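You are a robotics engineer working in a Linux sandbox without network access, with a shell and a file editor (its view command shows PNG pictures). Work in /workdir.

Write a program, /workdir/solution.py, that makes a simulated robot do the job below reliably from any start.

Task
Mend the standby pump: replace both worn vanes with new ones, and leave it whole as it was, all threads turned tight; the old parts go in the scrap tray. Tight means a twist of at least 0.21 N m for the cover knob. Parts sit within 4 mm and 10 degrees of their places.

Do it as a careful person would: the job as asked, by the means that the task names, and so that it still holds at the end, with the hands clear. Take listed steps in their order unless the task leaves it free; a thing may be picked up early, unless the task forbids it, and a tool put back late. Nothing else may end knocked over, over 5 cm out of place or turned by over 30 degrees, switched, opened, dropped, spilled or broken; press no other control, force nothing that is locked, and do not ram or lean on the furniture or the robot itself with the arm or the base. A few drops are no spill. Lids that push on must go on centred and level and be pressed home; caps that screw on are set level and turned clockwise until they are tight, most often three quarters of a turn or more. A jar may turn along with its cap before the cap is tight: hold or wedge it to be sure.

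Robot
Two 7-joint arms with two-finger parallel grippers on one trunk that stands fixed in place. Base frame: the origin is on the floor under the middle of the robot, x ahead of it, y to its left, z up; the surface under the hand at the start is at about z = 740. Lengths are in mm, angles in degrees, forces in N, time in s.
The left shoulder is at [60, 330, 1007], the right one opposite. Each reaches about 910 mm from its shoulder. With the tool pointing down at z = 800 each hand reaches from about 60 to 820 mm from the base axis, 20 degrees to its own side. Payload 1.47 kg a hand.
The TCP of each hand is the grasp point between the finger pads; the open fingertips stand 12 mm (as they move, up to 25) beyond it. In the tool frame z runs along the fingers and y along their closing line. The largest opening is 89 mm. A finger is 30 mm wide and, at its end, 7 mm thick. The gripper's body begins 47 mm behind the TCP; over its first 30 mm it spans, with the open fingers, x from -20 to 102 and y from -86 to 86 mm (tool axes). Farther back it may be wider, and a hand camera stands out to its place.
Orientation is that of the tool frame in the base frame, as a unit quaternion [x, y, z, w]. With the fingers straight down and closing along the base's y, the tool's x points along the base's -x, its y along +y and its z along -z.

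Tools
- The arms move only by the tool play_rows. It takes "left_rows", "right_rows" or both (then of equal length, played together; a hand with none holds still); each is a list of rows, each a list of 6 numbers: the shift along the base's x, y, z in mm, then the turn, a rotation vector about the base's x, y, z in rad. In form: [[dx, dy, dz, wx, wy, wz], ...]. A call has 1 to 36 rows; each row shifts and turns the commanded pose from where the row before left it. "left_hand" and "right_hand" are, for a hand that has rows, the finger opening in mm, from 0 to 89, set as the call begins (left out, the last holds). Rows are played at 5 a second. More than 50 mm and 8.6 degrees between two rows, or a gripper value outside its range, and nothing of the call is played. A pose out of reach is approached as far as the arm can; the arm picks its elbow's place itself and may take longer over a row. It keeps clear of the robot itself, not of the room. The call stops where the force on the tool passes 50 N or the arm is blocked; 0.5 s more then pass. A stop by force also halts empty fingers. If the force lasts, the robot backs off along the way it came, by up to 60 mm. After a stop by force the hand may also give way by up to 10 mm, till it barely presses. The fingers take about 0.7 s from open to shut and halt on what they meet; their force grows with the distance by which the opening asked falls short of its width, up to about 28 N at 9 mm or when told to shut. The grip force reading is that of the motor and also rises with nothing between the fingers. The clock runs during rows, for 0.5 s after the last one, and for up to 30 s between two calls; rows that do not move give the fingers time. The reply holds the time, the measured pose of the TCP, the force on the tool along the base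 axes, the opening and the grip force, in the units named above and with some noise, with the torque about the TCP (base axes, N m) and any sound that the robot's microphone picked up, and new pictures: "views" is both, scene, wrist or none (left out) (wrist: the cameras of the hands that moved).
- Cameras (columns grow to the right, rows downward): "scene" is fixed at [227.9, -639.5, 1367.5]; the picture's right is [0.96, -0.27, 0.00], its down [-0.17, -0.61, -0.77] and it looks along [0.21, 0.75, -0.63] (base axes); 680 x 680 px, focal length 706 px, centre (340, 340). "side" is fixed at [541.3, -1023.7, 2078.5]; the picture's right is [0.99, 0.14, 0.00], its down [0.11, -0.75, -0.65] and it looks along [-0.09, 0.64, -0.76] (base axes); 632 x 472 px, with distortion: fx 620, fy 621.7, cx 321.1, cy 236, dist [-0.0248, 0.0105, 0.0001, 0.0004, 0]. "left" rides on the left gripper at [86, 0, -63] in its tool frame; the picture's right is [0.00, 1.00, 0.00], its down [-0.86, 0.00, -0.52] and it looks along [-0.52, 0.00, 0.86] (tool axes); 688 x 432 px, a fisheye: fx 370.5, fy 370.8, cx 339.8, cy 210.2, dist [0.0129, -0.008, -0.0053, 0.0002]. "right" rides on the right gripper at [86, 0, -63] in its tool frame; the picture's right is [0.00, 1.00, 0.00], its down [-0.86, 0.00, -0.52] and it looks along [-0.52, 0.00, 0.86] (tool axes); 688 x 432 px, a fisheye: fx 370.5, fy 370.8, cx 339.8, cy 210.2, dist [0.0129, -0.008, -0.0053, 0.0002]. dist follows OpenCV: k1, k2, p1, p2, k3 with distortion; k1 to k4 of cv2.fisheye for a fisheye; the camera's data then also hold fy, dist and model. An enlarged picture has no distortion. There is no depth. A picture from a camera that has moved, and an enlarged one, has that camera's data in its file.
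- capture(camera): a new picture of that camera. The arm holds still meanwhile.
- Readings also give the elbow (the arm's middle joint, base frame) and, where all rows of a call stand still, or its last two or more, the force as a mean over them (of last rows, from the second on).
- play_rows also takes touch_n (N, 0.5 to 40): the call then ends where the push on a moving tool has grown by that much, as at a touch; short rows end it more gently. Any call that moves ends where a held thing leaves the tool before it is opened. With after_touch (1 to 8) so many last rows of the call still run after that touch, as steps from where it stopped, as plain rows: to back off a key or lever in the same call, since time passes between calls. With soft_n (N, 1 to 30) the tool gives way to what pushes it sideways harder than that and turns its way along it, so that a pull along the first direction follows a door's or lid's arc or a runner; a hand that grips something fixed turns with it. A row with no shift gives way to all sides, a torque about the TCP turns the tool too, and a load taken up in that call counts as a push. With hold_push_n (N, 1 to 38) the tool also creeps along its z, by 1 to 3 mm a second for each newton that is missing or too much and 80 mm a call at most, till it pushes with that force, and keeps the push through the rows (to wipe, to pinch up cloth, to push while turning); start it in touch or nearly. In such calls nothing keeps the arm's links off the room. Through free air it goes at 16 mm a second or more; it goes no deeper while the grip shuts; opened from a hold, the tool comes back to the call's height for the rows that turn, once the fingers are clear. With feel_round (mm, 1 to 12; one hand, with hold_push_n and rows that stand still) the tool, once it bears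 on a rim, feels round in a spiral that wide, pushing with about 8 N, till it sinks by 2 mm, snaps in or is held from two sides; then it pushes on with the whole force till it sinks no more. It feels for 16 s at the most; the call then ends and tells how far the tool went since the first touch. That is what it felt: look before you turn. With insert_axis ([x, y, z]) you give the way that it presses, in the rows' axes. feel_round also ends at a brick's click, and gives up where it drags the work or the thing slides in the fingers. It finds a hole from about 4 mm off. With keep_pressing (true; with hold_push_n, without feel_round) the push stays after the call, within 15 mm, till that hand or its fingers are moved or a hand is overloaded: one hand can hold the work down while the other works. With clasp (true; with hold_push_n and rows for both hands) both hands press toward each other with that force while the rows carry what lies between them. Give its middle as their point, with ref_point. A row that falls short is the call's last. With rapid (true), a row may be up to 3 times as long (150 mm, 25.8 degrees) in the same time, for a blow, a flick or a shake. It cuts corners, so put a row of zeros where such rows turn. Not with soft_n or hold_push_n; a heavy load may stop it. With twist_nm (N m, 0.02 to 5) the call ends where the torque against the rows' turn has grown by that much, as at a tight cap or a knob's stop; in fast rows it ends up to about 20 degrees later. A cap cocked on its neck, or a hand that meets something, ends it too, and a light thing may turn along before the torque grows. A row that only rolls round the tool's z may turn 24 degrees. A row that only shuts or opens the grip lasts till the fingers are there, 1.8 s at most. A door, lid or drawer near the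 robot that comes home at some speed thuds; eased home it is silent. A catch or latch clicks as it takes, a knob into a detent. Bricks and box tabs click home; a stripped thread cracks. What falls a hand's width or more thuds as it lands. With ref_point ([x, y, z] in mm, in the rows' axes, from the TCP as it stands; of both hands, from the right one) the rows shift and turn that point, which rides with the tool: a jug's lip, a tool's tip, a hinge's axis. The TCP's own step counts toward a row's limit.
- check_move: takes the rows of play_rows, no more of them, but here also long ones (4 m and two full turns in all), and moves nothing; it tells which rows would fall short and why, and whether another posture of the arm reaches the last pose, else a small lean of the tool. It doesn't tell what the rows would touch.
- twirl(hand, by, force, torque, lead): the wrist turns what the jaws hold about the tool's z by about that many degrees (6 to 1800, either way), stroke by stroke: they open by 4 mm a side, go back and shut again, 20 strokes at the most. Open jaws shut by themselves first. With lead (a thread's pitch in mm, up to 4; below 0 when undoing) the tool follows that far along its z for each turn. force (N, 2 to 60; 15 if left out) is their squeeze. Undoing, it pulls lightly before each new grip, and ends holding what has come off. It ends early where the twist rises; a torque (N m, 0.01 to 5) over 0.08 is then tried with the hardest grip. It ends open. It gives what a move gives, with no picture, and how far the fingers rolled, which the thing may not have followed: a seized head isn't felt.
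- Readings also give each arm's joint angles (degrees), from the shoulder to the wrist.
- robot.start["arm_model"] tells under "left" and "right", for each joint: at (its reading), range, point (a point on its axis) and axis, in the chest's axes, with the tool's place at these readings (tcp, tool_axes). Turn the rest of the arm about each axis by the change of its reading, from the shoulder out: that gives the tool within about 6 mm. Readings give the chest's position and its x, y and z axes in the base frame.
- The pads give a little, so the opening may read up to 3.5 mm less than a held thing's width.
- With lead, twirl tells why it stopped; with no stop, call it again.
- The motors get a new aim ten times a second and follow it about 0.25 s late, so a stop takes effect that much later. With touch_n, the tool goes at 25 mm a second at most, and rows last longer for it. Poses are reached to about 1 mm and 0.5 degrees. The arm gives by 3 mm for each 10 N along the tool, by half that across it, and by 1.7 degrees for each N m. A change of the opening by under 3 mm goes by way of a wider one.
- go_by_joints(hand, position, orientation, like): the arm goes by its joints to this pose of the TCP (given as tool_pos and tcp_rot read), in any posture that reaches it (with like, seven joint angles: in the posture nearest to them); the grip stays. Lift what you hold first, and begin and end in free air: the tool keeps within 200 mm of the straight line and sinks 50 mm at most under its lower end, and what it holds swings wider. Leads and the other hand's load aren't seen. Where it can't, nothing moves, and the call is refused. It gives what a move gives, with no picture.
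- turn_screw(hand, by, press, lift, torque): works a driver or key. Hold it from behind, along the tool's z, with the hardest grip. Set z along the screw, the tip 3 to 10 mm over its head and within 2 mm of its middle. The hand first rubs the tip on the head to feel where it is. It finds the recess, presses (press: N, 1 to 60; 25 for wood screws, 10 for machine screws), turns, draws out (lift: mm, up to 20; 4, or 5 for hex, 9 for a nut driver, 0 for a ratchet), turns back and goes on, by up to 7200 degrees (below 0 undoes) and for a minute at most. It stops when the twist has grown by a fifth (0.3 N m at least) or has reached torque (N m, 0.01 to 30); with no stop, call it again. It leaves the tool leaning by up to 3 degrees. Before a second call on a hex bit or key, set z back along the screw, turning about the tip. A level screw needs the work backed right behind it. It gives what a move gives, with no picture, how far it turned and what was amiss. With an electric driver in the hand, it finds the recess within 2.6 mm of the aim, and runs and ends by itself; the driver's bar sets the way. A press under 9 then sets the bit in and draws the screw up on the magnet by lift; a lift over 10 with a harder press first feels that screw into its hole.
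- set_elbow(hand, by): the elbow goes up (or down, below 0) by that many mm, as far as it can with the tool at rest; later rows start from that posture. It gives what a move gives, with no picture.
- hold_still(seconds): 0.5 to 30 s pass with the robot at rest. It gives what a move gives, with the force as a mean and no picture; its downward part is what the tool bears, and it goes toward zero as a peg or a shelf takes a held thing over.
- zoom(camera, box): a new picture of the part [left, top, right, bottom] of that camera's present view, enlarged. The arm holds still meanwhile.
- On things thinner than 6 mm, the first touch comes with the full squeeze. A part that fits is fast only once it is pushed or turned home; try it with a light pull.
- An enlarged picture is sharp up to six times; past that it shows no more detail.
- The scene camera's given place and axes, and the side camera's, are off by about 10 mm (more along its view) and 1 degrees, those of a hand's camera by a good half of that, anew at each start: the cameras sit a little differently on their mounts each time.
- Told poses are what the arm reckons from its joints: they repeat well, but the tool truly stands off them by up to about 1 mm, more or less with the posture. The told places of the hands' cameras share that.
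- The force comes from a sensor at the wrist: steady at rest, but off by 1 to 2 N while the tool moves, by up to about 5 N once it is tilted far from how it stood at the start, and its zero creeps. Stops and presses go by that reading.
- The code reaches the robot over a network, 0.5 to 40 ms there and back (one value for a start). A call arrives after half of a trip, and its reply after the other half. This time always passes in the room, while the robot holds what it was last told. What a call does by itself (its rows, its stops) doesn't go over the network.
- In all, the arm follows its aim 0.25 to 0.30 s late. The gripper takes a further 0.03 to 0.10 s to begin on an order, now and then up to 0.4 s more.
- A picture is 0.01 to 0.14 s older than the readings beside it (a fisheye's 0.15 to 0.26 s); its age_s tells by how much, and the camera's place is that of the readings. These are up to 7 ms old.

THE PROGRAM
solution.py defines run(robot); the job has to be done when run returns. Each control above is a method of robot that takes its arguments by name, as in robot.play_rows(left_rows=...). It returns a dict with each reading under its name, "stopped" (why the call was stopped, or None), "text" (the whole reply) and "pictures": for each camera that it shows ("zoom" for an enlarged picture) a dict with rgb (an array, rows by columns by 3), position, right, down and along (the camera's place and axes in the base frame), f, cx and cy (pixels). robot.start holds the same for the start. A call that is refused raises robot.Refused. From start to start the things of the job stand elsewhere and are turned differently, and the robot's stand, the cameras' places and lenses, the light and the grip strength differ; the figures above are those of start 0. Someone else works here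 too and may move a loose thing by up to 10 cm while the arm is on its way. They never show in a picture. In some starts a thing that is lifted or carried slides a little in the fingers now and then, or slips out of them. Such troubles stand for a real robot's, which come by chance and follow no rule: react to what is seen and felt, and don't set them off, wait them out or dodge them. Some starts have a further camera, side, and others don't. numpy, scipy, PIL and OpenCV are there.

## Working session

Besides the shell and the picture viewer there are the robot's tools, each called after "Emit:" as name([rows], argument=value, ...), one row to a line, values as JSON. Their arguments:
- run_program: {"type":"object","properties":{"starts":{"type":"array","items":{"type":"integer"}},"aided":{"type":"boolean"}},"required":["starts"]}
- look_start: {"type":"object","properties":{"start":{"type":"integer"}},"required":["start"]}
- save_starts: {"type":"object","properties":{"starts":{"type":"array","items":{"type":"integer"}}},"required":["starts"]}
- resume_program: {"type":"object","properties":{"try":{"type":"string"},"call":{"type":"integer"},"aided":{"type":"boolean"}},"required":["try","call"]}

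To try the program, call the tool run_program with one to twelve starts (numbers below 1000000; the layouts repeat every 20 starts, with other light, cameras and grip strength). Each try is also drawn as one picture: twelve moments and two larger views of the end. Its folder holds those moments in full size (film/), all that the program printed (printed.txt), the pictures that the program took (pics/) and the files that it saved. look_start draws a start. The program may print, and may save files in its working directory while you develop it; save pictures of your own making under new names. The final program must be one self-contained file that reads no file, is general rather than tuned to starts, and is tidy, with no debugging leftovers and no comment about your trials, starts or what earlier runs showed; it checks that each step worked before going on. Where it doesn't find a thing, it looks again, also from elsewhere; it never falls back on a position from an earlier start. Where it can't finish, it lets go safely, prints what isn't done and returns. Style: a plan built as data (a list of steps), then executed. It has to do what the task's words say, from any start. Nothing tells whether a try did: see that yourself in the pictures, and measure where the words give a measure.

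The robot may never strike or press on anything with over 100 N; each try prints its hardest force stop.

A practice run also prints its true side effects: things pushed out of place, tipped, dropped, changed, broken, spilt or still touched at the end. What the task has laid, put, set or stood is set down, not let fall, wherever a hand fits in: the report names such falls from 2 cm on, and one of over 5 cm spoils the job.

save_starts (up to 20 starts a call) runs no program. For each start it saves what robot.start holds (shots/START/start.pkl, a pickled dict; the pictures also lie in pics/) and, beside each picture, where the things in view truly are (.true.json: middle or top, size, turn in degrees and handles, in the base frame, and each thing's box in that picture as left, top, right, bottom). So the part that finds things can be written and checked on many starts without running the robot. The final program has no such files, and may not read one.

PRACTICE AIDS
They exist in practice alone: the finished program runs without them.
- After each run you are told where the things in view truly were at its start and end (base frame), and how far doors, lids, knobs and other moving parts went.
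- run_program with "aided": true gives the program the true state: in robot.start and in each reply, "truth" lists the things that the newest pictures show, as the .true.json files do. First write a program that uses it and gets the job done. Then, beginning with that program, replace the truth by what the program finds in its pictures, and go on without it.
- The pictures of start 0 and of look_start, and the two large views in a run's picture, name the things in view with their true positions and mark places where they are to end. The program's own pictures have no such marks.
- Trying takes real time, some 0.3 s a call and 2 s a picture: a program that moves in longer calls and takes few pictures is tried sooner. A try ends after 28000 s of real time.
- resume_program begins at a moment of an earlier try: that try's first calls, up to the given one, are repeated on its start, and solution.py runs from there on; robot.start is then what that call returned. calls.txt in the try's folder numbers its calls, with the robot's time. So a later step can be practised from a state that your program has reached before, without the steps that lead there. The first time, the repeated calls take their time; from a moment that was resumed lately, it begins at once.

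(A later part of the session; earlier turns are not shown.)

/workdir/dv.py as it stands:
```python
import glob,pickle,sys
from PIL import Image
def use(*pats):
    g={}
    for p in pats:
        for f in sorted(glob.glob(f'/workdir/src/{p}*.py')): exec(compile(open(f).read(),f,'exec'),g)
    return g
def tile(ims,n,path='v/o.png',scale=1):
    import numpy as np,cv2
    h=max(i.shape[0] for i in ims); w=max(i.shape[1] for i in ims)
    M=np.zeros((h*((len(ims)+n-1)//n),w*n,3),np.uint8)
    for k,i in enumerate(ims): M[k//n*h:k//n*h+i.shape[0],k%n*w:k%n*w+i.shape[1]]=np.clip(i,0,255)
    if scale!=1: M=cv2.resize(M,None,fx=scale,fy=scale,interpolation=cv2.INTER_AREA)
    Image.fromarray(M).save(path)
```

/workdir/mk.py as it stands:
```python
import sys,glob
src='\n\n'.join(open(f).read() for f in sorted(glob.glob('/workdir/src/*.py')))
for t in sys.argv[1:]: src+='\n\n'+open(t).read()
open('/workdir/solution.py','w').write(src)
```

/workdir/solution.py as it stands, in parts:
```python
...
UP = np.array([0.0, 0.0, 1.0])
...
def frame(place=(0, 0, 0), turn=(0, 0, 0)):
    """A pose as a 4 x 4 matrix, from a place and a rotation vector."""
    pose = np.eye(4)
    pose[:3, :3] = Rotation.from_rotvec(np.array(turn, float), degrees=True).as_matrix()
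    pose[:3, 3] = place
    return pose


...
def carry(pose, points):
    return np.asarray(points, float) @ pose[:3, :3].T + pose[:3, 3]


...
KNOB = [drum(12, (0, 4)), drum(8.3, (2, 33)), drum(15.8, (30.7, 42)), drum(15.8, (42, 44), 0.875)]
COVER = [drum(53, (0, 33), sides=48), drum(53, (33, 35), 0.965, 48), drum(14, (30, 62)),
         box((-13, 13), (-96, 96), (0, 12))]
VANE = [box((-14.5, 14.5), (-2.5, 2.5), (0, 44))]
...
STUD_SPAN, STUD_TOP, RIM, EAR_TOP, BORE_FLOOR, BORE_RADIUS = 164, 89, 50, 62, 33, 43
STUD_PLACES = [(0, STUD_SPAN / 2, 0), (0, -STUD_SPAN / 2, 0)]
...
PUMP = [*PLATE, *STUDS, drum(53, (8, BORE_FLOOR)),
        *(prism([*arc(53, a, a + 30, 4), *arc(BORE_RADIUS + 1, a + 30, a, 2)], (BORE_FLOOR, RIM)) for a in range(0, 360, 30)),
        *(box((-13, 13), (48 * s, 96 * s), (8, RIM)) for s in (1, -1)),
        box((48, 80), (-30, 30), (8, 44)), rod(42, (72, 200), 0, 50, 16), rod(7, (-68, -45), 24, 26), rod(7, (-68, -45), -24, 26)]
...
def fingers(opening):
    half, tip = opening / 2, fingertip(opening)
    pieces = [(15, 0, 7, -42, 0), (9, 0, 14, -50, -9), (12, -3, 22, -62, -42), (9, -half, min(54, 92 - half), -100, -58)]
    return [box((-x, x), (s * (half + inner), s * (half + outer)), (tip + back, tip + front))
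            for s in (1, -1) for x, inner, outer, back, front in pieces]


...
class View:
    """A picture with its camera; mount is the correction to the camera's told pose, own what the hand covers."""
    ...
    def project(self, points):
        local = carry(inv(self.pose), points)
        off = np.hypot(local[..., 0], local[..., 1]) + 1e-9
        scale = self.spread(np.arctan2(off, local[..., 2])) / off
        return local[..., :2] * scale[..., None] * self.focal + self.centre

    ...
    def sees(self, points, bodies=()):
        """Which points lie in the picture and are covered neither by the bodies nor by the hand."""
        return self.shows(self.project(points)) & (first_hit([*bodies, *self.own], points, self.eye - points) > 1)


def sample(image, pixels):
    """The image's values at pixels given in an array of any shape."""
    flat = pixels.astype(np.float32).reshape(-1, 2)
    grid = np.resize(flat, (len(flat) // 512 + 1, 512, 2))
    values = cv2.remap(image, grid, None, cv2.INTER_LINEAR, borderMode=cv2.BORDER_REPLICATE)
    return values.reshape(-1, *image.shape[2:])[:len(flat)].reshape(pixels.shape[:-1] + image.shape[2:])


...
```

Emit:
run_program(starts=[2,3,4,5,6,7,11,12,14,19], aided=true)

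```text
start 2: the program ran to its end; ended at 69 s after 34 calls; force stops 0; side effects: none; picture: runs/014_start2/film.png
truly, at the start (base frame, mm): pump cover middle [420.0, 10.0, 821.0], turned -90.0 degrees; carbon vane middle [410.0, 260.0, 762.0], turned 0.0 degrees; carbon vane middle [410.0, 200.0, 762.0], turned 0.0 degrees; cover knob middle [420.0, 92.0, 824.0], turned -90.0 degrees; cover knob middle [420.0, -72.0, 824.0], turned -90.0 degrees; scrap tray top [469.0, -253.0, 744.0], turned -88.0 degrees; scrap tray middle [469.0, -253.0, 752.0], turned -88.0 degrees
truly, at the end (base frame, mm): pump cover middle [420.0, 10.0, 821.0], turned -90.0 degrees; carbon vane middle [410.0, 260.0, 762.0], turned 0.0 degrees; carbon vane middle [410.0, 200.0, 762.0], turned 0.0 degrees; cover knob middle [420.0, 92.0, 824.0], turned -90.0 degrees; cover knob middle [420.0, -72.0, 824.0], turned -90.0 degrees; scrap tray top [469.0, -253.0, 744.0], turned -88.0 degrees; tin middle [300.0, -420.0, 749.0], turned -115.0 degrees; loupe middle [390.0, -425.0, 749.0], turned -90.0 degrees; tin middle [480.0, -415.0, 749.0], turned -81.0 degrees; scrap tray middle [469.0, -253.0, 752.0], turned -88.0 degrees
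[408.7    9.9  961.1  -29.55  -0.17   0.19] False 102.89837209372092
[431.1  -69.2  952.2  -80.49  -0.1   34.51] False 131.65002316273797
[ 450.     41.3  1045.9  -130.1     0.14    0.31] False 187.58834684663998
[ 419.3     3.3   942.8  -179.89   -0.11    0.  ] False 93.58298843402315
[ 363.4    55.8   956.7  -225.12   -0.33   34.78] False 92.46595483244778
[ 416.6   -46.1   966.8  -269.76   -0.03  -11.85] False 129.97727956485187
FIT right [ 0.15 -0.4  -1.72] -0.7645395488562622 [-2.85  5.82 -7.4 ] [0.29 0.7  0.64] 0.5853303670883179 1.0474305152893066
[404.1   -3.3  967.5   29.8    0.14   0.08] False 109.29526634621254
[429.4   77.6  959.5   80.23  -0.07  34.6 ] False 148.20668542237354
[ 451.5   -40.9  1053.    129.84    0.21    0.35] False 194.97417823860087
[423.     2.7  949.7  180.11   0.11  -0.11] False 100.69887710336877
[363.5  -50.7  964.2  225.01   0.08  34.88] False 99.76071537596931
[418.2   57.7  973.2  269.76  -0.22 -11.77] False 137.2876674670564
FIT left [ 0.98 -0.59 -2.13] 0.039316515142593295 [  2.05  -0.2  -20.98] [ 0.08 -0.15 -0.6 ] 0.6131015419960022 0.45482468605041504

start 3: the program ran to its end; ended at 69 s after 34 calls; force stops 0; side effects: none; picture: runs/014_start3/film.png
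truly, at the start (base frame, mm): pump cover middle [420.0, 10.0, 821.0], turned -90.0 degrees; carbon vane middle [410.0, 260.0, 762.0], turned 0.0 degrees; carbon vane middle [410.0, 200.0, 762.0], turned 0.0 degrees; cover knob middle [420.0, 92.0, 824.0], turned -90.0 degrees; cover knob middle [420.0, -72.0, 824.0], turned -90.0 degrees; scrap tray top [522.0, -213.0, 744.0], turned -72.0 degrees; scrap tray middle [522.0, -213.0, 752.0], turned -72.0 degrees
truly, at the end (base frame, mm): pump cover middle [420.0, 10.0, 821.0], turned -90.0 degrees; carbon vane middle [410.0, 260.0, 762.0], turned 0.0 degrees; carbon vane middle [410.0, 200.0, 762.0], turned 0.0 degrees; cover knob middle [420.0, 92.0, 824.0], turned -90.0 degrees; cover knob middle [420.0, -72.0, 824.0], turned -90.0 degrees; scrap tray top [522.0, -213.0, 744.0], turned -72.0 degrees; tin middle [300.0, -420.0, 749.0], turned -115.0 degrees; loupe middle [390.0, -425.0, 749.0], turned -90.0 degrees; tin middle [480.0, -415.0, 749.0], turned -81.0 degrees
[405.2   18.6  959.8  -30.02   0.17  -0.19] False 101.82503596456309
[427.6  -60.4  950.3  -79.7   -0.15  35.06] False 136.44109459054494
[ 447.3    52.2  1046.9  -129.95    0.05    0.1 ] False 188.72925864652325
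[ 416.5    13.    943.   -180.11    0.34   -0.11] False 93.56045921203611
[ 361.5    65.4   956.8  -224.85   -0.08   34.96] False 92.35028480063954
[ 415.3   -36.    967.3  -270.33    0.03  -12.02] False 130.48956317516502
FIT right [ 0.06  0.55 -0.51] -0.022257863708877695 [-4.44  5.39 -5.08] [-0.13 -0.04  0.05] 0.6351813077926636 0.5635216236114502
[406.1    7.4  960.6   29.66   0.12   0.44] False 102.86904144393395
[428.5   86.3  951.6   80.23   0.35  34.56] False 129.99688891775156
[ 447.8   -26.7  1047.6   129.84   -0.35    0.21] False 189.12679585259207
[415.8   14.4  943.1  180.    -0.11   0.23] False 94.081030594847
[361.5  -40.   956.6  224.96   0.28  34.76] False 92.3300063373257
[414.    60.7  967.7  270.     0.   -11.86] False 130.8581621418191
FIT left [ 0.03 -0.64 -1.28] -0.5142239727366054 [-2.63  1.76 -1.63] [ 0.12 -0.6   0.53] 0.6066480875015259 0.46506333351135254

start 4: the program ran to its end; ended at 69 s after 34 calls; force stops 0; side effects: none; picture: runs/014_start4/film.png
truly, at the start (base frame, mm): pump cover middle [420.0, 10.0, 821.0], turned -90.0 degrees; carbon vane middle [410.0, 260.0, 762.0], turned 0.0 degrees; carbon vane middle [410.0, 200.0, 762.0], turned 0.0 degrees; cover knob middle [420.0, 92.0, 824.0], turned -90.0 degrees; cover knob middle [420.0, -72.0, 824.0], turned -90.0 degrees; scrap tray top [454.0, -204.0, 744.0], turned -90.0 degrees; scrap tray middle [454.0, -204.0, 752.0], turned -90.0 degrees
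truly, at the end (base frame, mm): pump cover middle [420.0, 10.0, 821.0], turned -90.0 degrees; carbon vane middle [410.0, 260.0, 762.0], turned 0.0 degrees; carbon vane middle [410.0, 200.0, 762.0], turned 0.0 degrees; cover knob middle [420.0, 92.0, 824.0], turned -90.0 degrees; cover knob middle [420.0, -72.0, 824.0], turned -90.0 degrees; scrap tray top [454.0, -204.0, 744.0], turned -90.0 degrees; tin middle [300.0, -420.0, 749.0], turned -115.0 degrees; loupe middle [390.0, -425.0, 749.0], turned -90.0 degrees; tin middle [480.0, -415.0, 749.0], turned -81.0 degrees
[404.6   13.3  961.   -30.02   0.05   0.25] False 103.66693616548605
[426.4  -65.8  951.4  -80.06  -0.05  34.61] False 139.1561536362733
[ 446.7    47.4  1047.   -129.69    0.2     0.16] False 188.6777293166142
[ 416.2     6.9   942.7  -180.11    0.11    0.11] False 93.69887710336877
[ 360.9    60.7   956.6  -224.9    -0.24   35.05] False 92.27255528302248
[ 413.2   -42.3   967.9  -270.     -0.08  -12.26] False 131.13489681711735
FIT right [-0.2  -0.07 -1.42] -0.30730091837550905 [-1.09  3.96 -5.28] [-0.31 -0.02  0.39] 0.5990816950798035 0.938957929611206
[405.1    2.7  960.7   29.8   -0.16   0.28] False 103.57913896196521
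[426.8   81.5  952.3   79.96   0.33  34.81] False 133.00713153932497
[ 445.6   -32.9  1046.2   130.05    0.05   -0.1 ] False 188.1104134360976
[415.6    8.1  943.5  180.11  -0.23   0.11] False 94.61587670473978
[361.4  -46.6  955.8  224.96  -0.08  34.79] False 91.23378062065865
[413.7   56.3  968.2  269.59   0.2  -11.85] False 131.2002141935459
FIT left [-0.27 -0.41 -1.62] -0.041348610297635674 [ 6.83 -4.59 11.22] [ 0.55  0.27 -0.04] 0.617875874042511 0.4243307113647461

start 5: the program ran to its end; ended at 68 s after 34 calls; force stops 0; side effects: none; picture: runs/014_start5/film.png
truly, at the start (base frame, mm): pump cover middle [420.0, 10.0, 821.0], turned -90.0 degrees; carbon vane middle [410.0, 260.0, 762.0], turned 0.0 degrees; carbon vane middle [410.0, 200.0, 762.0], turned 0.0 degrees; cover knob middle [420.0, 92.0, 824.0], turned -90.0 degrees; cover knob middle [420.0, -72.0, 824.0], turned -90.0 degrees; scrap tray top [478.0, -217.0, 744.0], turned -121.0 degrees; scrap tray middle [478.0, -217.0, 752.0], turned -121.0 degrees; tin middle [480.0, -415.0, 749.0], turned -81.0 degrees; loupe middle [390.0, -425.0, 749.0], turned -90.0 degrees; tin middle [300.0, -420.0, 749.0], turned -115.0 degrees; leaflet middle [758.0, -38.0, 873.0], turned -90.0 degrees
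truly, at the end (base frame, mm): pump cover middle [420.0, 10.0, 821.0], turned -90.0 degrees; carbon vane middle [410.0, 260.0, 762.0], turned 0.0 degrees; carbon vane middle [410.0, 200.0, 762.0], turned 0.0 degrees; cover knob middle [420.0, 92.0, 824.0], turned -90.0 degrees; cover knob middle [420.0, -72.0, 824.0], turned -90.0 degrees; scrap tray top [478.0, -217.0, 744.0], turned -121.0 degrees; tin middle [300.0, -420.0, 749.0], turned -115.0 degrees; loupe middle [390.0, -425.0, 749.0], turned -90.0 degrees; tin middle [480.0, -415.0, 749.0], turned -81.0 degrees; scrap tray middle [478.0, -217.0, 752.0], turned -121.0 degrees
[407.3    7.1  961.   -30.02   0.14  -0.08] False 103.0049883077944
[429.8  -72.7  952.3  -79.96  -0.32  34.97] False 140.25653154000565
[ 450.6    41.   1047.9  -129.95    0.26    0.01] False 189.5680626544106
[ 420.5     0.2   944.3  -180.23   -0.23   -0.  ] False 94.96598347213228
[ 364.3    52.9   958.   -224.74    0.11   34.91] False 93.4022861069958
[ 417.8   -50.2   967.9  -269.92    0.24  -11.77] False 131.40822972698606
FIT right [ 0.58 -0.69 -0.54] -0.04149456849726034 [ -0.47   6.07 -15.86] [ 0.14 -0.59  0.42] 0.5456448197364807 0.49554991722106934
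[407.4   -4.9  960.9   30.02   0.08  -0.14] False 103.68488833527181
[430.2   72.8  953.1   80.21  -0.03  35.04] False 130.3236910947785
[ 450.4   -39.6  1046.3   129.95    0.16    0.2 ] False 188.2809236124308
[419.8   -0.   944.3  179.89  -0.23  -0.46] False 94.8945624141893
[364.7  -52.6  957.4  225.05   0.32  35.41] False 93.09734338520911
[416.8   50.2  967.7  269.67  -0.05 -12.1 ] False 130.83270927148544
FIT left [ 0.9   0.36 -1.5 ] 0.046704179407712126 [ -6.74   5.59 -14.79] [-0.16  0.35  0.26] 0.5943546295166016 0.6774213314056396

start 6: the program ran to its end; ended at 77 s after 35 calls; force stops 0; side effects: none; picture: runs/014_start6/film.png
truly, at the start (base frame, mm): pump cover middle [470.0, 110.0, 821.0], turned -90.0 degrees; carbon vane middle [460.0, 360.0, 762.0], turned 0.0 degrees; carbon vane middle [460.0, 300.0, 762.0], turned 0.0 degrees; cover knob middle [470.0, 192.0, 824.0], turned -90.0 degrees; cover knob middle [470.0, 28.0, 824.0], turned -90.0 degrees; scrap tray top [379.0, -132.0, 744.0], turned -106.0 degrees; scrap tray middle [379.0, -132.0, 752.0], turned -106.0 degrees; tin middle [530.0, -315.0, 749.0], turned -81.0 degrees; loupe middle [440.0, -325.0, 749.0], turned -90.0 degrees; tin middle [350.0, -320.0, 749.0], turned -115.0 degrees; leaflet middle [795.0, 151.0, 873.0], turned -83.0 degrees
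truly, at the end (base frame, mm): pump cover middle [470.0, 110.0, 821.0], turned -90.0 degrees; carbon vane middle [460.0, 360.0, 762.0], turned 0.0 degrees; carbon vane middle [460.0, 300.0, 762.0], turned 0.0 degrees; cover knob middle [470.0, 192.0, 824.0], turned -90.0 degrees; cover knob middle [470.0, 28.0, 824.0], turned -90.0 degrees; scrap tray top [379.0, -132.0, 744.0], turned -106.0 degrees; tin middle [350.0, -320.0, 749.0], turned -115.0 degrees; loupe middle [440.0, -325.0, 749.0], turned -90.0 degrees; tin middle [530.0, -315.0, 749.0], turned -81.0 degrees
[463.3  106.7  961.9  -29.91  -0.25   0.05] False 104.34104445580442
[484.8   27.   951.3  -80.3   -0.17  35.03] False 139.97519835501964
[ 504.6   141.7  1046.8  -129.84    0.26    0.01] False 188.46821601072133
[ 473.1   101.1   943.1  -179.66   -0.     -0.34] False 93.94500378993177
[ 418.1   154.2   956.6  -225.32   -0.19   35.5 ] False 92.18545350941213
[ 471.6    52.8   967.7  -269.84   -0.02  -12.18] False 130.85898546520355
FIT right [-0.07 -0.87 -1.37] -0.3536204555289744 [  1.77   0.75 -13.77] [ 0.24 -0.42  0.51] 0.5662098526954651 0.42656445503234863
[461.7   96.   961.3   30.13  -0.22   0.06] False 104.1073398159781
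[483.3  174.9  952.3   80.13   0.22  34.8 ] False 135.93382423802598
[ 504.4    61.2  1046.5   129.69   -0.25    0.26] False 188.10690234679782
[473.8  100.5  943.3  180.     0.11  -0.11] False 94.29901220197553
[419.2   48.3  957.7  224.74   0.3   34.99] False 93.42510664168196
[472.9  151.   967.8  270.08  -0.5  -11.69] False 131.00837869349698
FIT left [ 0.22 -0.26 -1.49] 0.13481944099228726 [-1.44  6.29  1.28] [ 0.   -0.25 -0.39] 0.5830267667770386 0.39751648902893066

start 7: the program ran to its end; ended at 69 s after 34 calls; force stops 0; side effects: none; picture: runs/014_start7/film.png
truly, at the start (base frame, mm): pump cover middle [420.0, -40.0, 821.0], turned -90.0 degrees; carbon vane middle [410.0, 210.0, 762.0], turned 0.0 degrees; carbon vane middle [410.0, 150.0, 762.0], turned 0.0 degrees; cover knob middle [420.0, 42.0, 824.0], turned -90.0 degrees; cover knob middle [420.0, -122.0, 824.0], turned -90.0 degrees; scrap tray top [527.0, -305.0, 744.0], turned -118.0 degrees; scrap tray middle [527.0, -305.0, 752.0], turned -118.0 degrees; tin middle [480.0, -465.0, 749.0], turned -81.0 degrees; loupe middle [390.0, -475.0, 749.0], turned -90.0 degrees; leaflet middle [760.0, -28.0, 873.0], turned -88.0 degrees; tin middle [300.0, -470.0, 749.0], turned -115.0 degrees
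truly, at the end (base frame, mm): pump cover middle [420.0, -40.0, 821.0], turned -90.0 degrees; carbon vane middle [410.0, 210.0, 762.0], turned 0.0 degrees; carbon vane middle [410.0, 150.0, 762.0], turned 0.0 degrees; cover knob middle [420.0, 42.0, 824.0], turned -90.0 degrees; cover knob middle [420.0, -122.0, 824.0], turned -90.0 degrees; scrap tray top [527.0, -305.0, 744.0], turned -118.0 degrees; tin middle [300.0, -470.0, 749.0], turned -115.0 degrees; loupe middle [390.0, -475.0, 749.0], turned -90.0 degrees; tin middle [480.0, -465.0, 749.0], turned -81.0 degrees; scrap tray middle [527.0, -305.0, 752.0], turned -118.0 degrees
[403.8  -29.6  960.1  -30.13   0.    -0.  ] False 102.88006591796875
[ 424.9  -108.2   952.2   -80.04   -0.25   35.06] False 139.97912214101927
[ 444.3     3.8  1046.3  -129.59   -0.01    0.26] False 188.13853110326158
[ 413.6   -34.9   942.8  -180.11    0.34   -0.46] False 93.27675200444787
[ 359.1    17.1   956.5  -224.94   -0.18   35.47] False 92.08069044510808
[ 412.8   -84.    967.5  -270.     -0.16  -12.02] False 130.54004074558827
FIT right [-0.12  0.29 -1.07] -0.14532293115994982 [-0.81  7.54  7.07] [ 0.3  -0.22  0.04] 0.6242015361785889 0.5355339050292969
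[404.1  -41.5  961.3   29.91   0.11  -0.03] False 103.09275627900183
[425.7   37.6  951.8   80.06  -0.13  34.75] False 130.28080957330042
[ 446.5   -74.7  1047.2   129.84   -0.04    0.36] False 188.96836587642497
[414.5  -35.   942.9  180.11  -0.11   0.  ] False 93.68298843402317
[358.4  -87.4  956.8  225.01   0.23  34.94] False 92.48835886932568
[412.2   14.1  967.4  270.     0.08 -12.1 ] False 130.5061763708344
FIT left [ 0.58  0.74 -1.99] 0.07611594299612966 [5.5  1.98 0.83] [-0.55  0.53  0.46] 0.6398500204086304 0.6296265125274658

start 11: the program ran to its end; ended at 77 s after 35 calls; force stops 0; side effects: none; picture: runs/014_start11/film.png
truly, at the start (base frame, mm): pump cover middle [420.0, 110.0, 821.0], turned -90.0 degrees; carbon vane middle [410.0, 360.0, 762.0], turned 0.0 degrees; carbon vane middle [410.0, 300.0, 762.0], turned 0.0 degrees; cover knob middle [420.0, 192.0, 824.0], turned -90.0 degrees; cover knob middle [420.0, 28.0, 824.0], turned -90.0 degrees; scrap tray top [436.0, -86.0, 744.0], turned 6.0 degrees; scrap tray middle [436.0, -86.0, 752.0], turned 6.0 degrees; loupe middle [390.0, -325.0, 749.0], turned -90.0 degrees; tin middle [480.0, -315.0, 749.0], turned -81.0 degrees; tin middle [300.0, -320.0, 749.0], turned -115.0 degrees; leaflet middle [758.0, 192.0, 873.0], turned -88.0 degrees
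truly, at the end (base frame, mm): pump cover middle [420.0, 110.0, 821.0], turned -90.0 degrees; carbon vane middle [410.0, 360.0, 762.0], turned 0.0 degrees; carbon vane middle [410.0, 300.0, 762.0], turned 0.0 degrees; cover knob middle [420.0, 192.0, 824.0], turned -90.0 degrees; cover knob middle [420.0, 28.0, 824.0], turned -90.0 degrees; scrap tray top [436.0, -86.0, 744.0], turned 6.0 degrees; tin middle [300.0, -320.0, 749.0], turned -115.0 degrees; loupe middle [390.0, -325.0, 749.0], turned -90.0 degrees; tin middle [480.0, -315.0, 749.0], turned -81.0 degrees
[409.7  114.5  961.8  -30.02  -0.25   0.05] False 104.30391832259113
[431.7   35.2  951.1  -80.06  -0.03  34.76] False 139.73205544596146
[ 450.8   149.3  1047.   -129.95    0.1     0.21] False 188.75856612877578
[ 420.2   109.5   943.7  -180.23    0.23   -0.23] False 94.32965684411795
[ 366.    163.    955.3  -224.79    0.11   35.19] False 90.67247462288344
[ 419.6    61.6   968.7  -269.92   -0.17  -12.01] False 131.73317405740931
FIT right [-0.03  0.12 -1.35] -0.15330167719764623 [-1.32  1.6   5.23] [0.44 0.66 0.35] 0.5276656746864319 0.7352938652038574
[410.3  105.1  961.6   30.13  -0.38   0.34] False 105.55062174243028
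[431.8  183.3  952.5   79.72  -0.07  34.76] False 132.95453961069825
[ 451.5    70.9  1048.    130.1     0.16    0.2 ] False 189.98454910276223
[420.3  109.3  943.7  179.77   0.    -0.34] False 94.54675849213959
[365.5   55.8  956.7  225.17   0.2   35.34] False 92.32274147412113
[419.3  158.6  968.2  270.16  -0.1  -11.94] False 131.28597513072634
FIT left [-0.31  0.32 -2.05] 0.01112569665813063 [ 2.64 -6.38  8.01] [ 0.    0.03 -0.01] 0.5195824503898621 0.458667516708374

start 12: the program ran to its end; ended at 69 s after 34 calls; force stops 0; side effects: none; picture: runs/014_start12/film.png
truly, at the start (base frame, mm): pump cover middle [470.0, 110.0, 821.0], turned -90.0 degrees; carbon vane middle [460.0, 360.0, 762.0], turned 0.0 degrees; carbon vane middle [460.0, 300.0, 762.0], turned 0.0 degrees; cover knob middle [470.0, 192.0, 824.0], turned -90.0 degrees; cover knob middle [470.0, 28.0, 824.0], turned -90.0 degrees; scrap tray top [435.0, -71.0, 744.0], turned 2.0 degrees; scrap tray middle [435.0, -71.0, 752.0], turned 2.0 degrees; tin middle [350.0, -320.0, 749.0], turned -115.0 degrees; loupe middle [440.0, -325.0, 749.0], turned -90.0 degrees; tin middle [530.0, -315.0, 749.0], turned -81.0 degrees
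truly, at the end (base frame, mm): pump cover middle [470.0, 110.0, 821.0], turned -90.0 degrees; carbon vane middle [460.0, 360.0, 762.0], turned 0.0 degrees; carbon vane middle [460.0, 300.0, 762.0], turned 0.0 degrees; cover knob middle [470.0, 192.0, 824.0], turned -90.0 degrees; cover knob middle [470.0, 28.0, 824.0], turned -90.0 degrees; scrap tray top [435.0, -71.0, 744.0], turned 2.0 degrees; tin middle [350.0, -320.0, 749.0], turned -115.0 degrees; loupe middle [440.0, -325.0, 749.0], turned -90.0 degrees; tin middle [530.0, -315.0, 749.0], turned -81.0 degrees
[453.7  115.5  961.6  -30.02  -0.17   0.19] False 103.64931486360581
[474.6   36.6  950.4  -80.23   0.17  34.83] False 138.60488188171553
[ 494.9   149.3  1046.8  -129.95   -0.26   -0.01] False 188.89728137471616
[ 464.6   110.2   942.8  -179.77   -0.11   -0.11] False 93.7100622914329
[ 409.9   162.9   955.9  -225.28   -0.04   35.17] False 91.3969559749936
[ 462.5    61.5   967.2  -270.08    0.09  -11.77] False 130.2852879726653
FIT right [-0.09  0.65 -1.09] -0.16519561015221765 [0.63 2.21 2.73] [-0.61 -0.15  0.16] 0.5689972043037415 0.9797859191894531
[453.8  105.3  961.5   29.8    0.22  -0.06] False 104.33712246743619
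[474.6  183.8  951.5   80.04  -0.    35.12] False 139.9368244326938
[ 495.     71.5  1047.3   129.95   -0.3     0.11] False 188.897370903195
[464.1  109.8  943.   180.     0.11  -0.46] False 93.94510463322126
[409.1   56.2  956.6  225.17   0.42  35.26] False 92.41206756218969
[462.8  158.8  967.5  269.92   0.09 -12.09] False 130.59921772438724
FIT left [-0.82  0.66 -0.09] -0.512264931922176 [ 0.62  0.03 16.71] [ 0.14 -0.5   0.76] 0.6315808296203613 0.7286531925201416

start 14: the program ran to its end; ended at 68 s after 34 calls; force stops 0; side effects: none; picture: runs/014_start14/film.png
truly, at the start (base frame, mm): pump cover middle [420.0, -90.0, 821.0], turned -90.0 degrees; carbon vane middle [410.0, 160.0, 762.0], turned 0.0 degrees; carbon vane middle [410.0, 100.0, 762.0], turned 0.0 degrees; cover knob middle [420.0, -8.0, 824.0], turned -90.0 degrees; cover knob middle [420.0, -172.0, 824.0], turned -90.0 degrees; scrap tray top [536.0, -324.0, 744.0], turned -123.0 degrees; scrap tray middle [536.0, -324.0, 752.0], turned -123.0 degrees; leaflet middle [747.0, -95.0, 873.0], turned -92.0 degrees
truly, at the end (base frame, mm): pump cover middle [420.0, -90.0, 821.0], turned -90.0 degrees; carbon vane middle [410.0, 160.0, 762.0], turned 0.0 degrees; carbon vane middle [410.0, 100.0, 762.0], turned 0.0 degrees; cover knob middle [420.0, -8.0, 824.0], turned -90.0 degrees; cover knob middle [420.0, -172.0, 824.0], turned -90.0 degrees; scrap tray top [536.0, -324.0, 744.0], turned -123.0 degrees; tin middle [300.0, -520.0, 749.0], turned -115.0 degrees; loupe middle [390.0, -525.0, 749.0], turned -90.0 degrees; tin middle [480.0, -515.0, 749.0], turned -81.0 degrees
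[413.4  -85.4  961.1  -30.02  -0.03   0.11] False 103.35156981032071
[ 434.2  -163.8   951.    -79.89   -0.16   34.62] False 138.3991367484557
[ 454.6   -51.4  1046.7  -129.95    0.3     0.37] False 188.23670820238817
[ 424.7   -91.2   943.5  -179.77    0.11   -0.11] False 94.4987418075491
[ 368.6   -37.4   955.8  -225.23   -0.47   34.72] False 91.68251625162509
[ 421.9  -140.3   968.   -269.92   -0.01  -11.69] False 131.14927219841252
FIT right [-0.14  0.3  -1.04] 0.20326873419973365 [0.52 0.07 1.11] [0.45 0.22 0.16] 0.5692868232727051 0.5392117500305176
[414.   -96.4  961.9   30.02   0.36   0.02] False 104.50321973984387
[434.8  -17.3  951.5   80.04  -0.17  35.11] False 130.60854621201588
[ 455.3  -130.2  1047.1   129.69   -0.06   -0.15] False 188.9106773157057
[424.1  -90.6  943.7  180.23   0.     0.11] False 94.58177229113869
[ 369.1  -144.6   956.2   224.74    0.26   34.89] False 91.91470484362014
[421.7  -41.4  968.3  270.    -0.32 -12.02] False 131.21497331340083
FIT left [ 1.33  0.14 -1.92] -0.11527811312437457 [ 6.76  0.19 -7.95] [-0.12 -0.61  0.12] 0.5452044606208801 0.6618080139160156

start 19: the program ran to its end; ended at 69 s after 34 calls; force stops 0; side effects: none; picture: runs/014_start19/film.png
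truly, at the start (base frame, mm): pump cover middle [420.0, -90.0, 821.0], turned -90.0 degrees; carbon vane middle [410.0, 160.0, 762.0], turned 0.0 degrees; carbon vane middle [410.0, 100.0, 762.0], turned 0.0 degrees; cover knob middle [420.0, -8.0, 824.0], turned -90.0 degrees; cover knob middle [420.0, -172.0, 824.0], turned -90.0 degrees; scrap tray top [414.0, -367.0, 744.0], turned -64.0 degrees; scrap tray middle [414.0, -367.0, 752.0], turned -64.0 degrees
truly, at the end (base frame, mm): pump cover middle [420.0, -90.0, 821.0], turned -90.0 degrees; carbon vane middle [410.0, 160.0, 762.0], turned 0.0 degrees; carbon vane middle [410.0, 100.0, 762.0], turned 0.0 degrees; cover knob middle [420.0, -8.0, 824.0], turned -90.0 degrees; cover knob middle [420.0, -172.0, 824.0], turned -90.0 degrees; scrap tray top [414.0, -367.0, 744.0], turned -64.0 degrees; tin middle [300.0, -520.0, 749.0], turned -115.0 degrees; loupe middle [390.0, -525.0, 749.0], turned -90.0 degrees; scrap tray middle [414.0, -367.0, 752.0], turned -64.0 degrees; tin middle [480.0, -515.0, 749.0], turned -81.0 degrees
[416.   -88.1  961.1  -30.02  -0.08  -0.14] False 103.5320440969906
[ 437.7  -165.8   951.2   -79.96    0.18   34.93] False 138.3368569924288
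[ 458.5   -54.   1047.1  -130.1    -0.32    0.4 ] False 189.1625655881121
[ 428.5   -92.8   942.9  -179.66   -0.12   -0.34] False 93.86416778081207
[ 372.9   -40.3   956.5  -225.54   -0.08   35.07] False 92.03734190259138
[ 425.8  -143.2   966.9  -269.76   -0.27  -11.93] False 129.85408429422023
FIT right [ 1.48  0.42 -0.77] -0.3505308492764471 [ 3.01 -8.05 -2.09] [-0.7   0.17  0.32] 0.5742541551589966 0.6805293560028076
[417.1  -99.5  960.8   30.02   0.3   -0.2 ] False 102.37621497490113
[438.8  -20.9  951.8   80.13  -0.21  35.  ] False 130.54824532997986
[ 459.8  -132.1  1047.1   130.05   -0.1     0.21] False 188.85865271031616
[427.   -92.8  943.9  179.66   0.23   0.12] False 94.54827752411461
[ 372.8  -146.5   955.8   225.23    0.1    34.75] False 91.39064920571741
[425.3  -45.2  968.2  269.92  -0.24 -11.77] False 131.17310439829578
FIT left [ 0.41  1.27 -2.28] 0.18646513033748585 [ 1.72  3.12 -0.71] [-0.07 -0.08  0.14] 0.5610948801040649 0.5596194267272949
```

```bash
cd /workdir; grep -H FIT runs/014_*/printed.txt | cut -c10-; cat runs/014_start14/printed.txt
```

```text
start11/printed.txt:FIT right [-0.03  0.12 -1.35] -0.15330167719764623 [-1.32  1.6   5.23] [0.44 0.66 0.35] 0.5276656746864319 0.7352938652038574
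start11/printed.txt:FIT left [-0.31  0.32 -2.05] 0.01112569665813063 [ 2.64 -6.38  8.01] [ 0.    0.03 -0.01] 0.5195824503898621 0.458667516708374
start12/printed.txt:FIT right [-0.09  0.65 -1.09] -0.16519561015221765 [0.63 2.21 2.73] [-0.61 -0.15  0.16] 0.5689972043037415 0.9797859191894531
start12/printed.txt:FIT left [-0.82  0.66 -0.09] -0.512264931922176 [ 0.62  0.03 16.71] [ 0.14 -0.5   0.76] 0.6315808296203613 0.7286531925201416
start14/printed.txt:FIT right [-0.14  0.3  -1.04] 0.20326873419973365 [0.52 0.07 1.11] [0.45 0.22 0.16] 0.5692868232727051 0.5392117500305176
start14/printed.txt:FIT left [ 1.33  0.14 -1.92] -0.11527811312437457 [ 6.76  0.19 -7.95] [-0.12 -0.61  0.12] 0.5452044606208801 0.6618080139160156
start19/printed.txt:FIT right [ 1.48  0.42 -0.77] -0.3505308492764471 [ 3.01 -8.05 -2.09] [-0.7   0.17  0.32] 0.5742541551589966 0.6805293560028076
start19/printed.txt:FIT left [ 0.41  1.27 -2.28] 0.18646513033748585 [ 1.72  3.12 -0.71] [-0.07 -0.08  0.14] 0.5610948801040649 0.5596194267272949
start2/printed.txt:FIT right [ 0.15 -0.4  -1.72] -0.7645395488562622 [-2.85  5.82 -7.4 ] [0.29 0.7  0.64] 0.5853303670883179 1.0474305152893066
start2/printed.txt:FIT left [ 0.98 -0.59 -2.13] 0.039316515142593295 [  2.05  -0.2  -20.98] [ 0.08 -0.15 -0.6 ] 0.6131015419960022 0.45482468605041504
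start3/printed.txt:FIT right [ 0.06  0.55 -0.51] -0.022257863708877695 [-4.44  5.39 -5.08] [-0.13 -0.04  0.05] 0.6351813077926636 0.5635216236114502
start3/printed.txt:FIT left [ 0.03 -0.64 -1.28] -0.5142239727366054 [-2.63  1.76 -1.63] [ 0.12 -0.6   0.53] 0.6066480875015259 0.46506333351135254
start4/printed.txt:FIT right [-0.2  -0.07 -1.42] -0.30730091837550905 [-1.09  3.96 -5.28] [-0.31 -0.02  0.39] 0.5990816950798035 0.938957929611206
start4/printed.txt:FIT left [-0.27 -0.41 -1.62] -0.041348610297635674 [ 6.83 -4.59 11.22] [ 0.55  0.27 -0.04] 0.617875874042511 0.4243307113647461
start5/printed.txt:FIT right [ 0.58 -0.69 -0.54] -0.04149456849726034 [ -0.47   6.07 -15.86] [ 0.14 -0.59  0.42] 0.5456448197364807 0.49554991722106934
start5/printed.txt:FIT left [ 0.9   0.36 -1.5 ] 0.046704179407712126 [ -6.74   5.59 -14.79] [-0.16  0.35  0.26] 0.5943546295166016 0.6774213314056396
start6/printed.txt:FIT right [-0.07 -0.87 -1.37] -0.3536204555289744 [  1.77   0.75 -13.77] [ 0.24 -0.42  0.51] 0.5662098526954651 0.42656445503234863
start6/printed.txt:FIT left [ 0.22 -0.26 -1.49] 0.13481944099228726 [-1.44  6.29  1.28] [ 0.   -0.25 -0.39] 0.5830267667770386 0.39751648902893066
start7/printed.txt:FIT right [-0.12  0.29 -1.07] -0.14532293115994982 [-0.81  7.54  7.07] [ 0.3  -0.22  0.04] 0.6242015361785889 0.5355339050292969
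start7/printed.txt:FIT left [ 0.58  0.74 -1.99] 0.07611594299612966 [5.5  1.98 0.83] [-0.55  0.53  0.46] 0.6398500204086304 0.6296265125274658
[413.4  -85.4  961.1  -30.02  -0.03   0.11] False 103.35156981032071
[ 434.2  -163.8   951.    -79.89   -0.16   34.62] False 138.3991367484557
[ 454.6   -51.4  1046.7  -129.95    0.3     0.37] False 188.23670820238817
[ 424.7   -91.2   943.5  -179.77    0.11   -0.11] False 94.4987418075491
[ 368.6   -37.4   955.8  -225.23   -0.47   34.72] False 91.68251625162509
[ 421.9  -140.3   968.   -269.92   -0.01  -11.69] False 131.14927219841252
FIT right [-0.14  0.3  -1.04] 0.20326873419973365 [0.52 0.07 1.11] [0.45 0.22 0.16] 0.5692868232727051 0.5392117500305176
[414.   -96.4  961.9   30.02   0.36   0.02] False 104.50321973984387
[434.8  -17.3  951.5   80.04  -0.17  35.11] False 130.60854621201588
[ 455.3  -130.2  1047.1   129.69   -0.06   -0.15] False 188.9106773157057
[424.1  -90.6  943.7  180.23   0.     0.11] False 94.58177229113869
[ 369.1  -144.6   956.2   224.74    0.26   34.89] False 91.91470484362014
[421.7  -41.4  968.3  270.    -0.32 -12.02] False 131.21497331340083
FIT left [ 1.33  0.14 -1.92] -0.11527811312437457 [ 6.76  0.19 -7.95] [-0.12 -0.61  0.12] 0.5452044606208801 0.6618080139160156
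```

```bash
cd /workdir
cat > t_col.py <<'E'
from dv import *
g=use('00','10','20','30'); globals().update(g)
np.set_printoptions(precision=2,suppress=True,linewidth=200)
def load(s):
    o=pickle.load(open(f'runs/014_start{s}/survey.pkl','rb')); V={}
    for side in('left','right'):
        m=o[side+'_fit'][1]; L=o[side]+([o['holder'],o['front']] if side=='left' else [o['tray']])
        V[side]=[View(p,m,[(fingers(89),t)]) for p,t in L]
    return o,V
STARTS=[2,3,4,5,6,7,11,12,14,19]
if __name__=='__main__':
  G=lambda xs,ys,z:np.array([(x,y,z) for x in xs for y in ys],float); L=np.linspace
  ims=[]
  for s in STARTS:
    o,V=load(s); tr=[t for t in o['truth'] if t['name']=='scrap tray'][0]
    for side in V:
        P=o[side+'_fit'][0]; bodies=[(PUMP,P),(COVER,P@frame(RIM*UP))]+[(KNOB,P@frame(np.array(p)+62*UP)) for p in STUD_PLACES]+[(VANE,P@frame((-10,y,0))) for y in(190,250)]
        tc=np.array(tr.get('top',tr.get('centre')))-P[:3,3]
        pts=dict(table=G(L(-160,-90,8),L(-60,200,12),0.5),plate=G(L(-60,60,12),[-95,-75,75,95],8.5),cover=G([-35,-25,25,35],L(-30,30,8),85.5),knob=G(L(-6,6,4),[-82,82],106.5),
            wood=G(L(-25,5,5),L(205,235,5),16.5),tray=G(tc[0]+L(-25,25,5),tc[1]+L(-25,25,5),5),vane=G(L(-18,-2,4),[187,247,193,253],32),motor=G(L(90,180,8),L(-10,10,3),93))
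        med={}
        for k,p in pts.items():
            w=carry(P,p); c=[sample(v.rgb,v.project(w[v.sees(w,bodies)])) for v in V[side] if v.sees(w,bodies).any()]
            med[k]=np.log(np.median(np.vstack(c),0)+2) if c else np.full(3,np.nan)
            if k=='table': tb=np.array([np.median(x,0)[1] for x in c])
        f=lambda l:np.array([l[0]-l[1],l[2]-l[1],l[1]])
        print(s,side[0],'T',f(med['table'])[:2],tb.astype(int),' '.join(f"{k[:2]}{f(med[k]-med['table'])}" for k in med if k!='table'))
    ims+=[V['left'][6].picture['rgb'],V['right'][6].picture['rgb']]
  tile(ims,4,scale=.7)
E
python3 t_col.py
```

```text
2 l T [-0.1   0.11] [87 86 93 91 78 85 95 90] pl[ 0.09 -0.12 -0.55] co[ 0.15 -0.04 -0.04] kn[ 1.42 -0.24 -0.93] wo[ 0.4  -0.52 -0.2 ] tr[ 0.32 -1.04  0.45] va[ 0.25 -0.19 -1.43] mo[ 0.05  0.01 -0.92]
2 r T [-0.2   0.17] [94 84 88 90 94 89 77] pl[ 0.11 -0.12 -0.4 ] co[ 0.15 -0.04 -0.01] kn[ 1.51 -0.23 -0.96] wo[ 0.4  -0.5  -0.21] tr[ 0.32 -1.01  0.42] va[ 0.22 -0.2  -1.44] mo[ 0.05  0.01 -0.9 ]
3 l T [-0.11  0.09] [73 89 99 96 93 94 83 85] pl[ 0.09 -0.14 -0.55] co[ 0.14 -0.04 -0.05] kn[ 1.43 -0.25 -0.91] wo[ 0.4  -0.51 -0.17] tr[ 0.33 -1.47  0.33] va[ 0.25 -0.23 -1.39] mo[ 0.06 -0.   -0.97]
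3 r T [-0.11  0.09] [ 89  88  89 103  83  87  83] pl[ 0.09 -0.12 -0.43] co[ 0.14 -0.03  0.01] kn[ 1.4  -0.24 -0.86] wo[ 0.38 -0.49 -0.06] tr[ 0.33 -1.41  0.33] va[ 0.25 -0.22 -1.37] mo[ 0.05  0.01 -0.92]
4 l T [-0.06  0.05] [83 93 89 99 81 90 84 87] pl[ 0.09 -0.12 -0.5 ] co[ 0.14 -0.02 -0.07] kn[ 1.45 -0.24 -0.91] wo[ 0.4  -0.51 -0.14] tr[ 0.33 -1.46  0.43] va[ 0.29 -0.25 -1.45] mo[ 0.07  0.   -0.94]
4 r T [-0.05  0.05] [72 70 79 79 74 75 66] pl[ 0.09 -0.12 -0.47] co[ 0.14 -0.03 -0.02] kn[ 1.45 -0.27 -0.91] wo[ 0.4  -0.51 -0.11] tr[ 0.35 -1.41  0.34] va[ 0.29 -0.26 -1.49] mo[ 0.05  0.01 -0.95]
5 l T [-0.11  0.11] [72 78 76 83 79 82 80 74] pl[ 0.12 -0.13 -0.51] co[ 0.16 -0.04 -0.03] kn[ 1.39 -0.24 -0.88] wo[ 0.4  -0.53 -0.17] tr[ 0.35 -1.29  0.4 ] va[ 0.27 -0.19 -1.47] mo[ 0.07 -0.   -0.92]
5 r T [-0.06  0.1 ] [79 69 77 88 81 68 73] pl[ 0.12 -0.13 -0.44] co[ 0.14 -0.04 -0.03] kn[ 1.51 -0.26 -0.98] wo[ 0.41 -0.53 -0.18] tr[ 0.34 -1.14  0.42] va[ 0.28 -0.22 -1.52] mo[ 0.08 -0.   -0.99]
6 l T [-0.12  0.13] [ 91  90  90  88  85  97 104  93] pl[ 0.09 -0.13 -0.48] co[ 0.15 -0.04 -0.02] kn[ 1.46 -0.23 -0.91] wo[ 0.42 -0.55 -0.32] tr[ 0.32 -1.2   0.38] va[ 0.2  -0.12 -1.4 ] mo[ 0.06 -0.   -0.93]
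6 r T [-0.11  0.13] [92 93 91 88 93 90 77] pl[ 0.1  -0.13 -0.42] co[ 0.16 -0.04 -0.02] kn[ 1.45 -0.24 -0.91] wo[ 0.41 -0.52 -0.36] tr[ 0.32 -1.1   0.47] va[ 0.24 -0.13 -1.43] mo[ 0.08 -0.   -0.92]
7 l T [-0.11  0.17] [ 90 107 100  97  96 111 100 105] pl[ 0.07 -0.11 -0.48] co[ 0.14 -0.04 -0.08] kn[ 1.48 -0.25 -0.99] wo[ 0.39 -0.49 -0.17] tr[ 0.33 -1.47  0.32] va[ 0.26 -0.23 -1.54] mo[ 0.05  0.01 -0.98]
7 r T [-0.16  0.19] [85 80 82 79 71 80 77] pl[ 0.09 -0.1  -0.48] co[ 0.15 -0.03 -0.04] kn[ 1.52 -0.24 -0.96] wo[ 0.37 -0.51 -0.16] tr[ 0.36 -1.47  0.2 ] va[ 0.27 -0.15 -1.72] mo[ 0.04  0.03 -0.98]
11 l T [-0.12  0.14] [84 87 86 91 85 99 99 85] pl[ 0.09 -0.13 -0.53] co[ 0.15 -0.05 -0.03] kn[ 1.44 -0.23 -0.9 ] wo[ 0.4  -0.52 -0.35] tr[ 0.31 -0.98  0.39] va[ 0.22 -0.15 -1.44] mo[ 0.07  0.   -0.93]
11 r T [-0.17  0.16] [83 69 74 80 72 69 66] pl[ 0.09 -0.12 -0.43] co[ 0.16 -0.04 -0.03] kn[ 1.51 -0.27 -0.94] wo[ 0.42 -0.51 -0.33] tr[ 0.32 -1.01  0.51] va[ 0.23 -0.1  -1.38] mo[ 0.04 -0.   -0.94]
12 l T [-0.06  0.08] [ 92  93  91 101  95  94  96  98] pl[ 0.1  -0.11 -0.54] co[ 0.14 -0.02 -0.07] kn[ 1.49 -0.25 -1.01] wo[ 0.39 -0.52 -0.17] tr[ 0.32 -1.39  0.3 ] va[ 0.25 -0.19 -1.52] mo[ 0.05  0.01 -0.99]
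12 r T [-0.08  0.11] [ 92  95 102 101  89  83  99] pl[ 0.1  -0.09 -0.54] co[ 0.14 -0.03 -0.06] kn[ 1.46 -0.23 -0.97] wo[ 0.39 -0.52 -0.07] tr[ 0.31 -1.31  0.34] va[ 0.28 -0.19 -1.46] mo[ 0.04  0.   -0.99]
14 l T [-0.16  0.15] [111 107  92 106 113 114 103 105] pl[ 0.08 -0.13 -0.57] co[ 0.15 -0.04 -0.04] kn[ 1.34 -0.24 -0.84] wo[ 0.39 -0.53 -0.38] tr[ 0.3  -0.87  0.52] va[ 0.19 -0.13 -1.34] mo[ 0.04  0.01 -0.85]
14 r T [-0.11  0.11] [106  86  94 103 100  89  88] pl[ 0.11 -0.12 -0.4 ] co[ 0.15 -0.04 -0.01] kn[ 1.55 -0.24 -0.98] wo[ 0.41 -0.52 -0.34] tr[ 0.31 -0.9   0.4 ] va[ 0.21 -0.13 -1.34] mo[ 0.06  0.01 -0.95]
19 l T [-0.11  0.11] [76 85 77 79 71 85 78 78] pl[ 0.1  -0.13 -0.57] co[ 0.16 -0.04 -0.07] kn[ 1.38 -0.23 -0.95] wo[ 0.42 -0.54 -0.4 ] tr[ 0.32 -1.05  0.51] va[ 0.25 -0.16 -1.58] mo[ 0.09 -0.01 -1.01]
19 r T [-0.06  0.09] [98 81 99 90 91 86 91] pl[ 0.11 -0.14 -0.43] co[ 0.15 -0.05 -0.07] kn[ 1.45 -0.25 -0.94] wo[ 0.4  -0.54 -0.33] tr[ 0.31 -1.04  0.52] va[ 0.22 -0.17 -1.4 ] mo[ 0.08 -0.03 -1.02]
```

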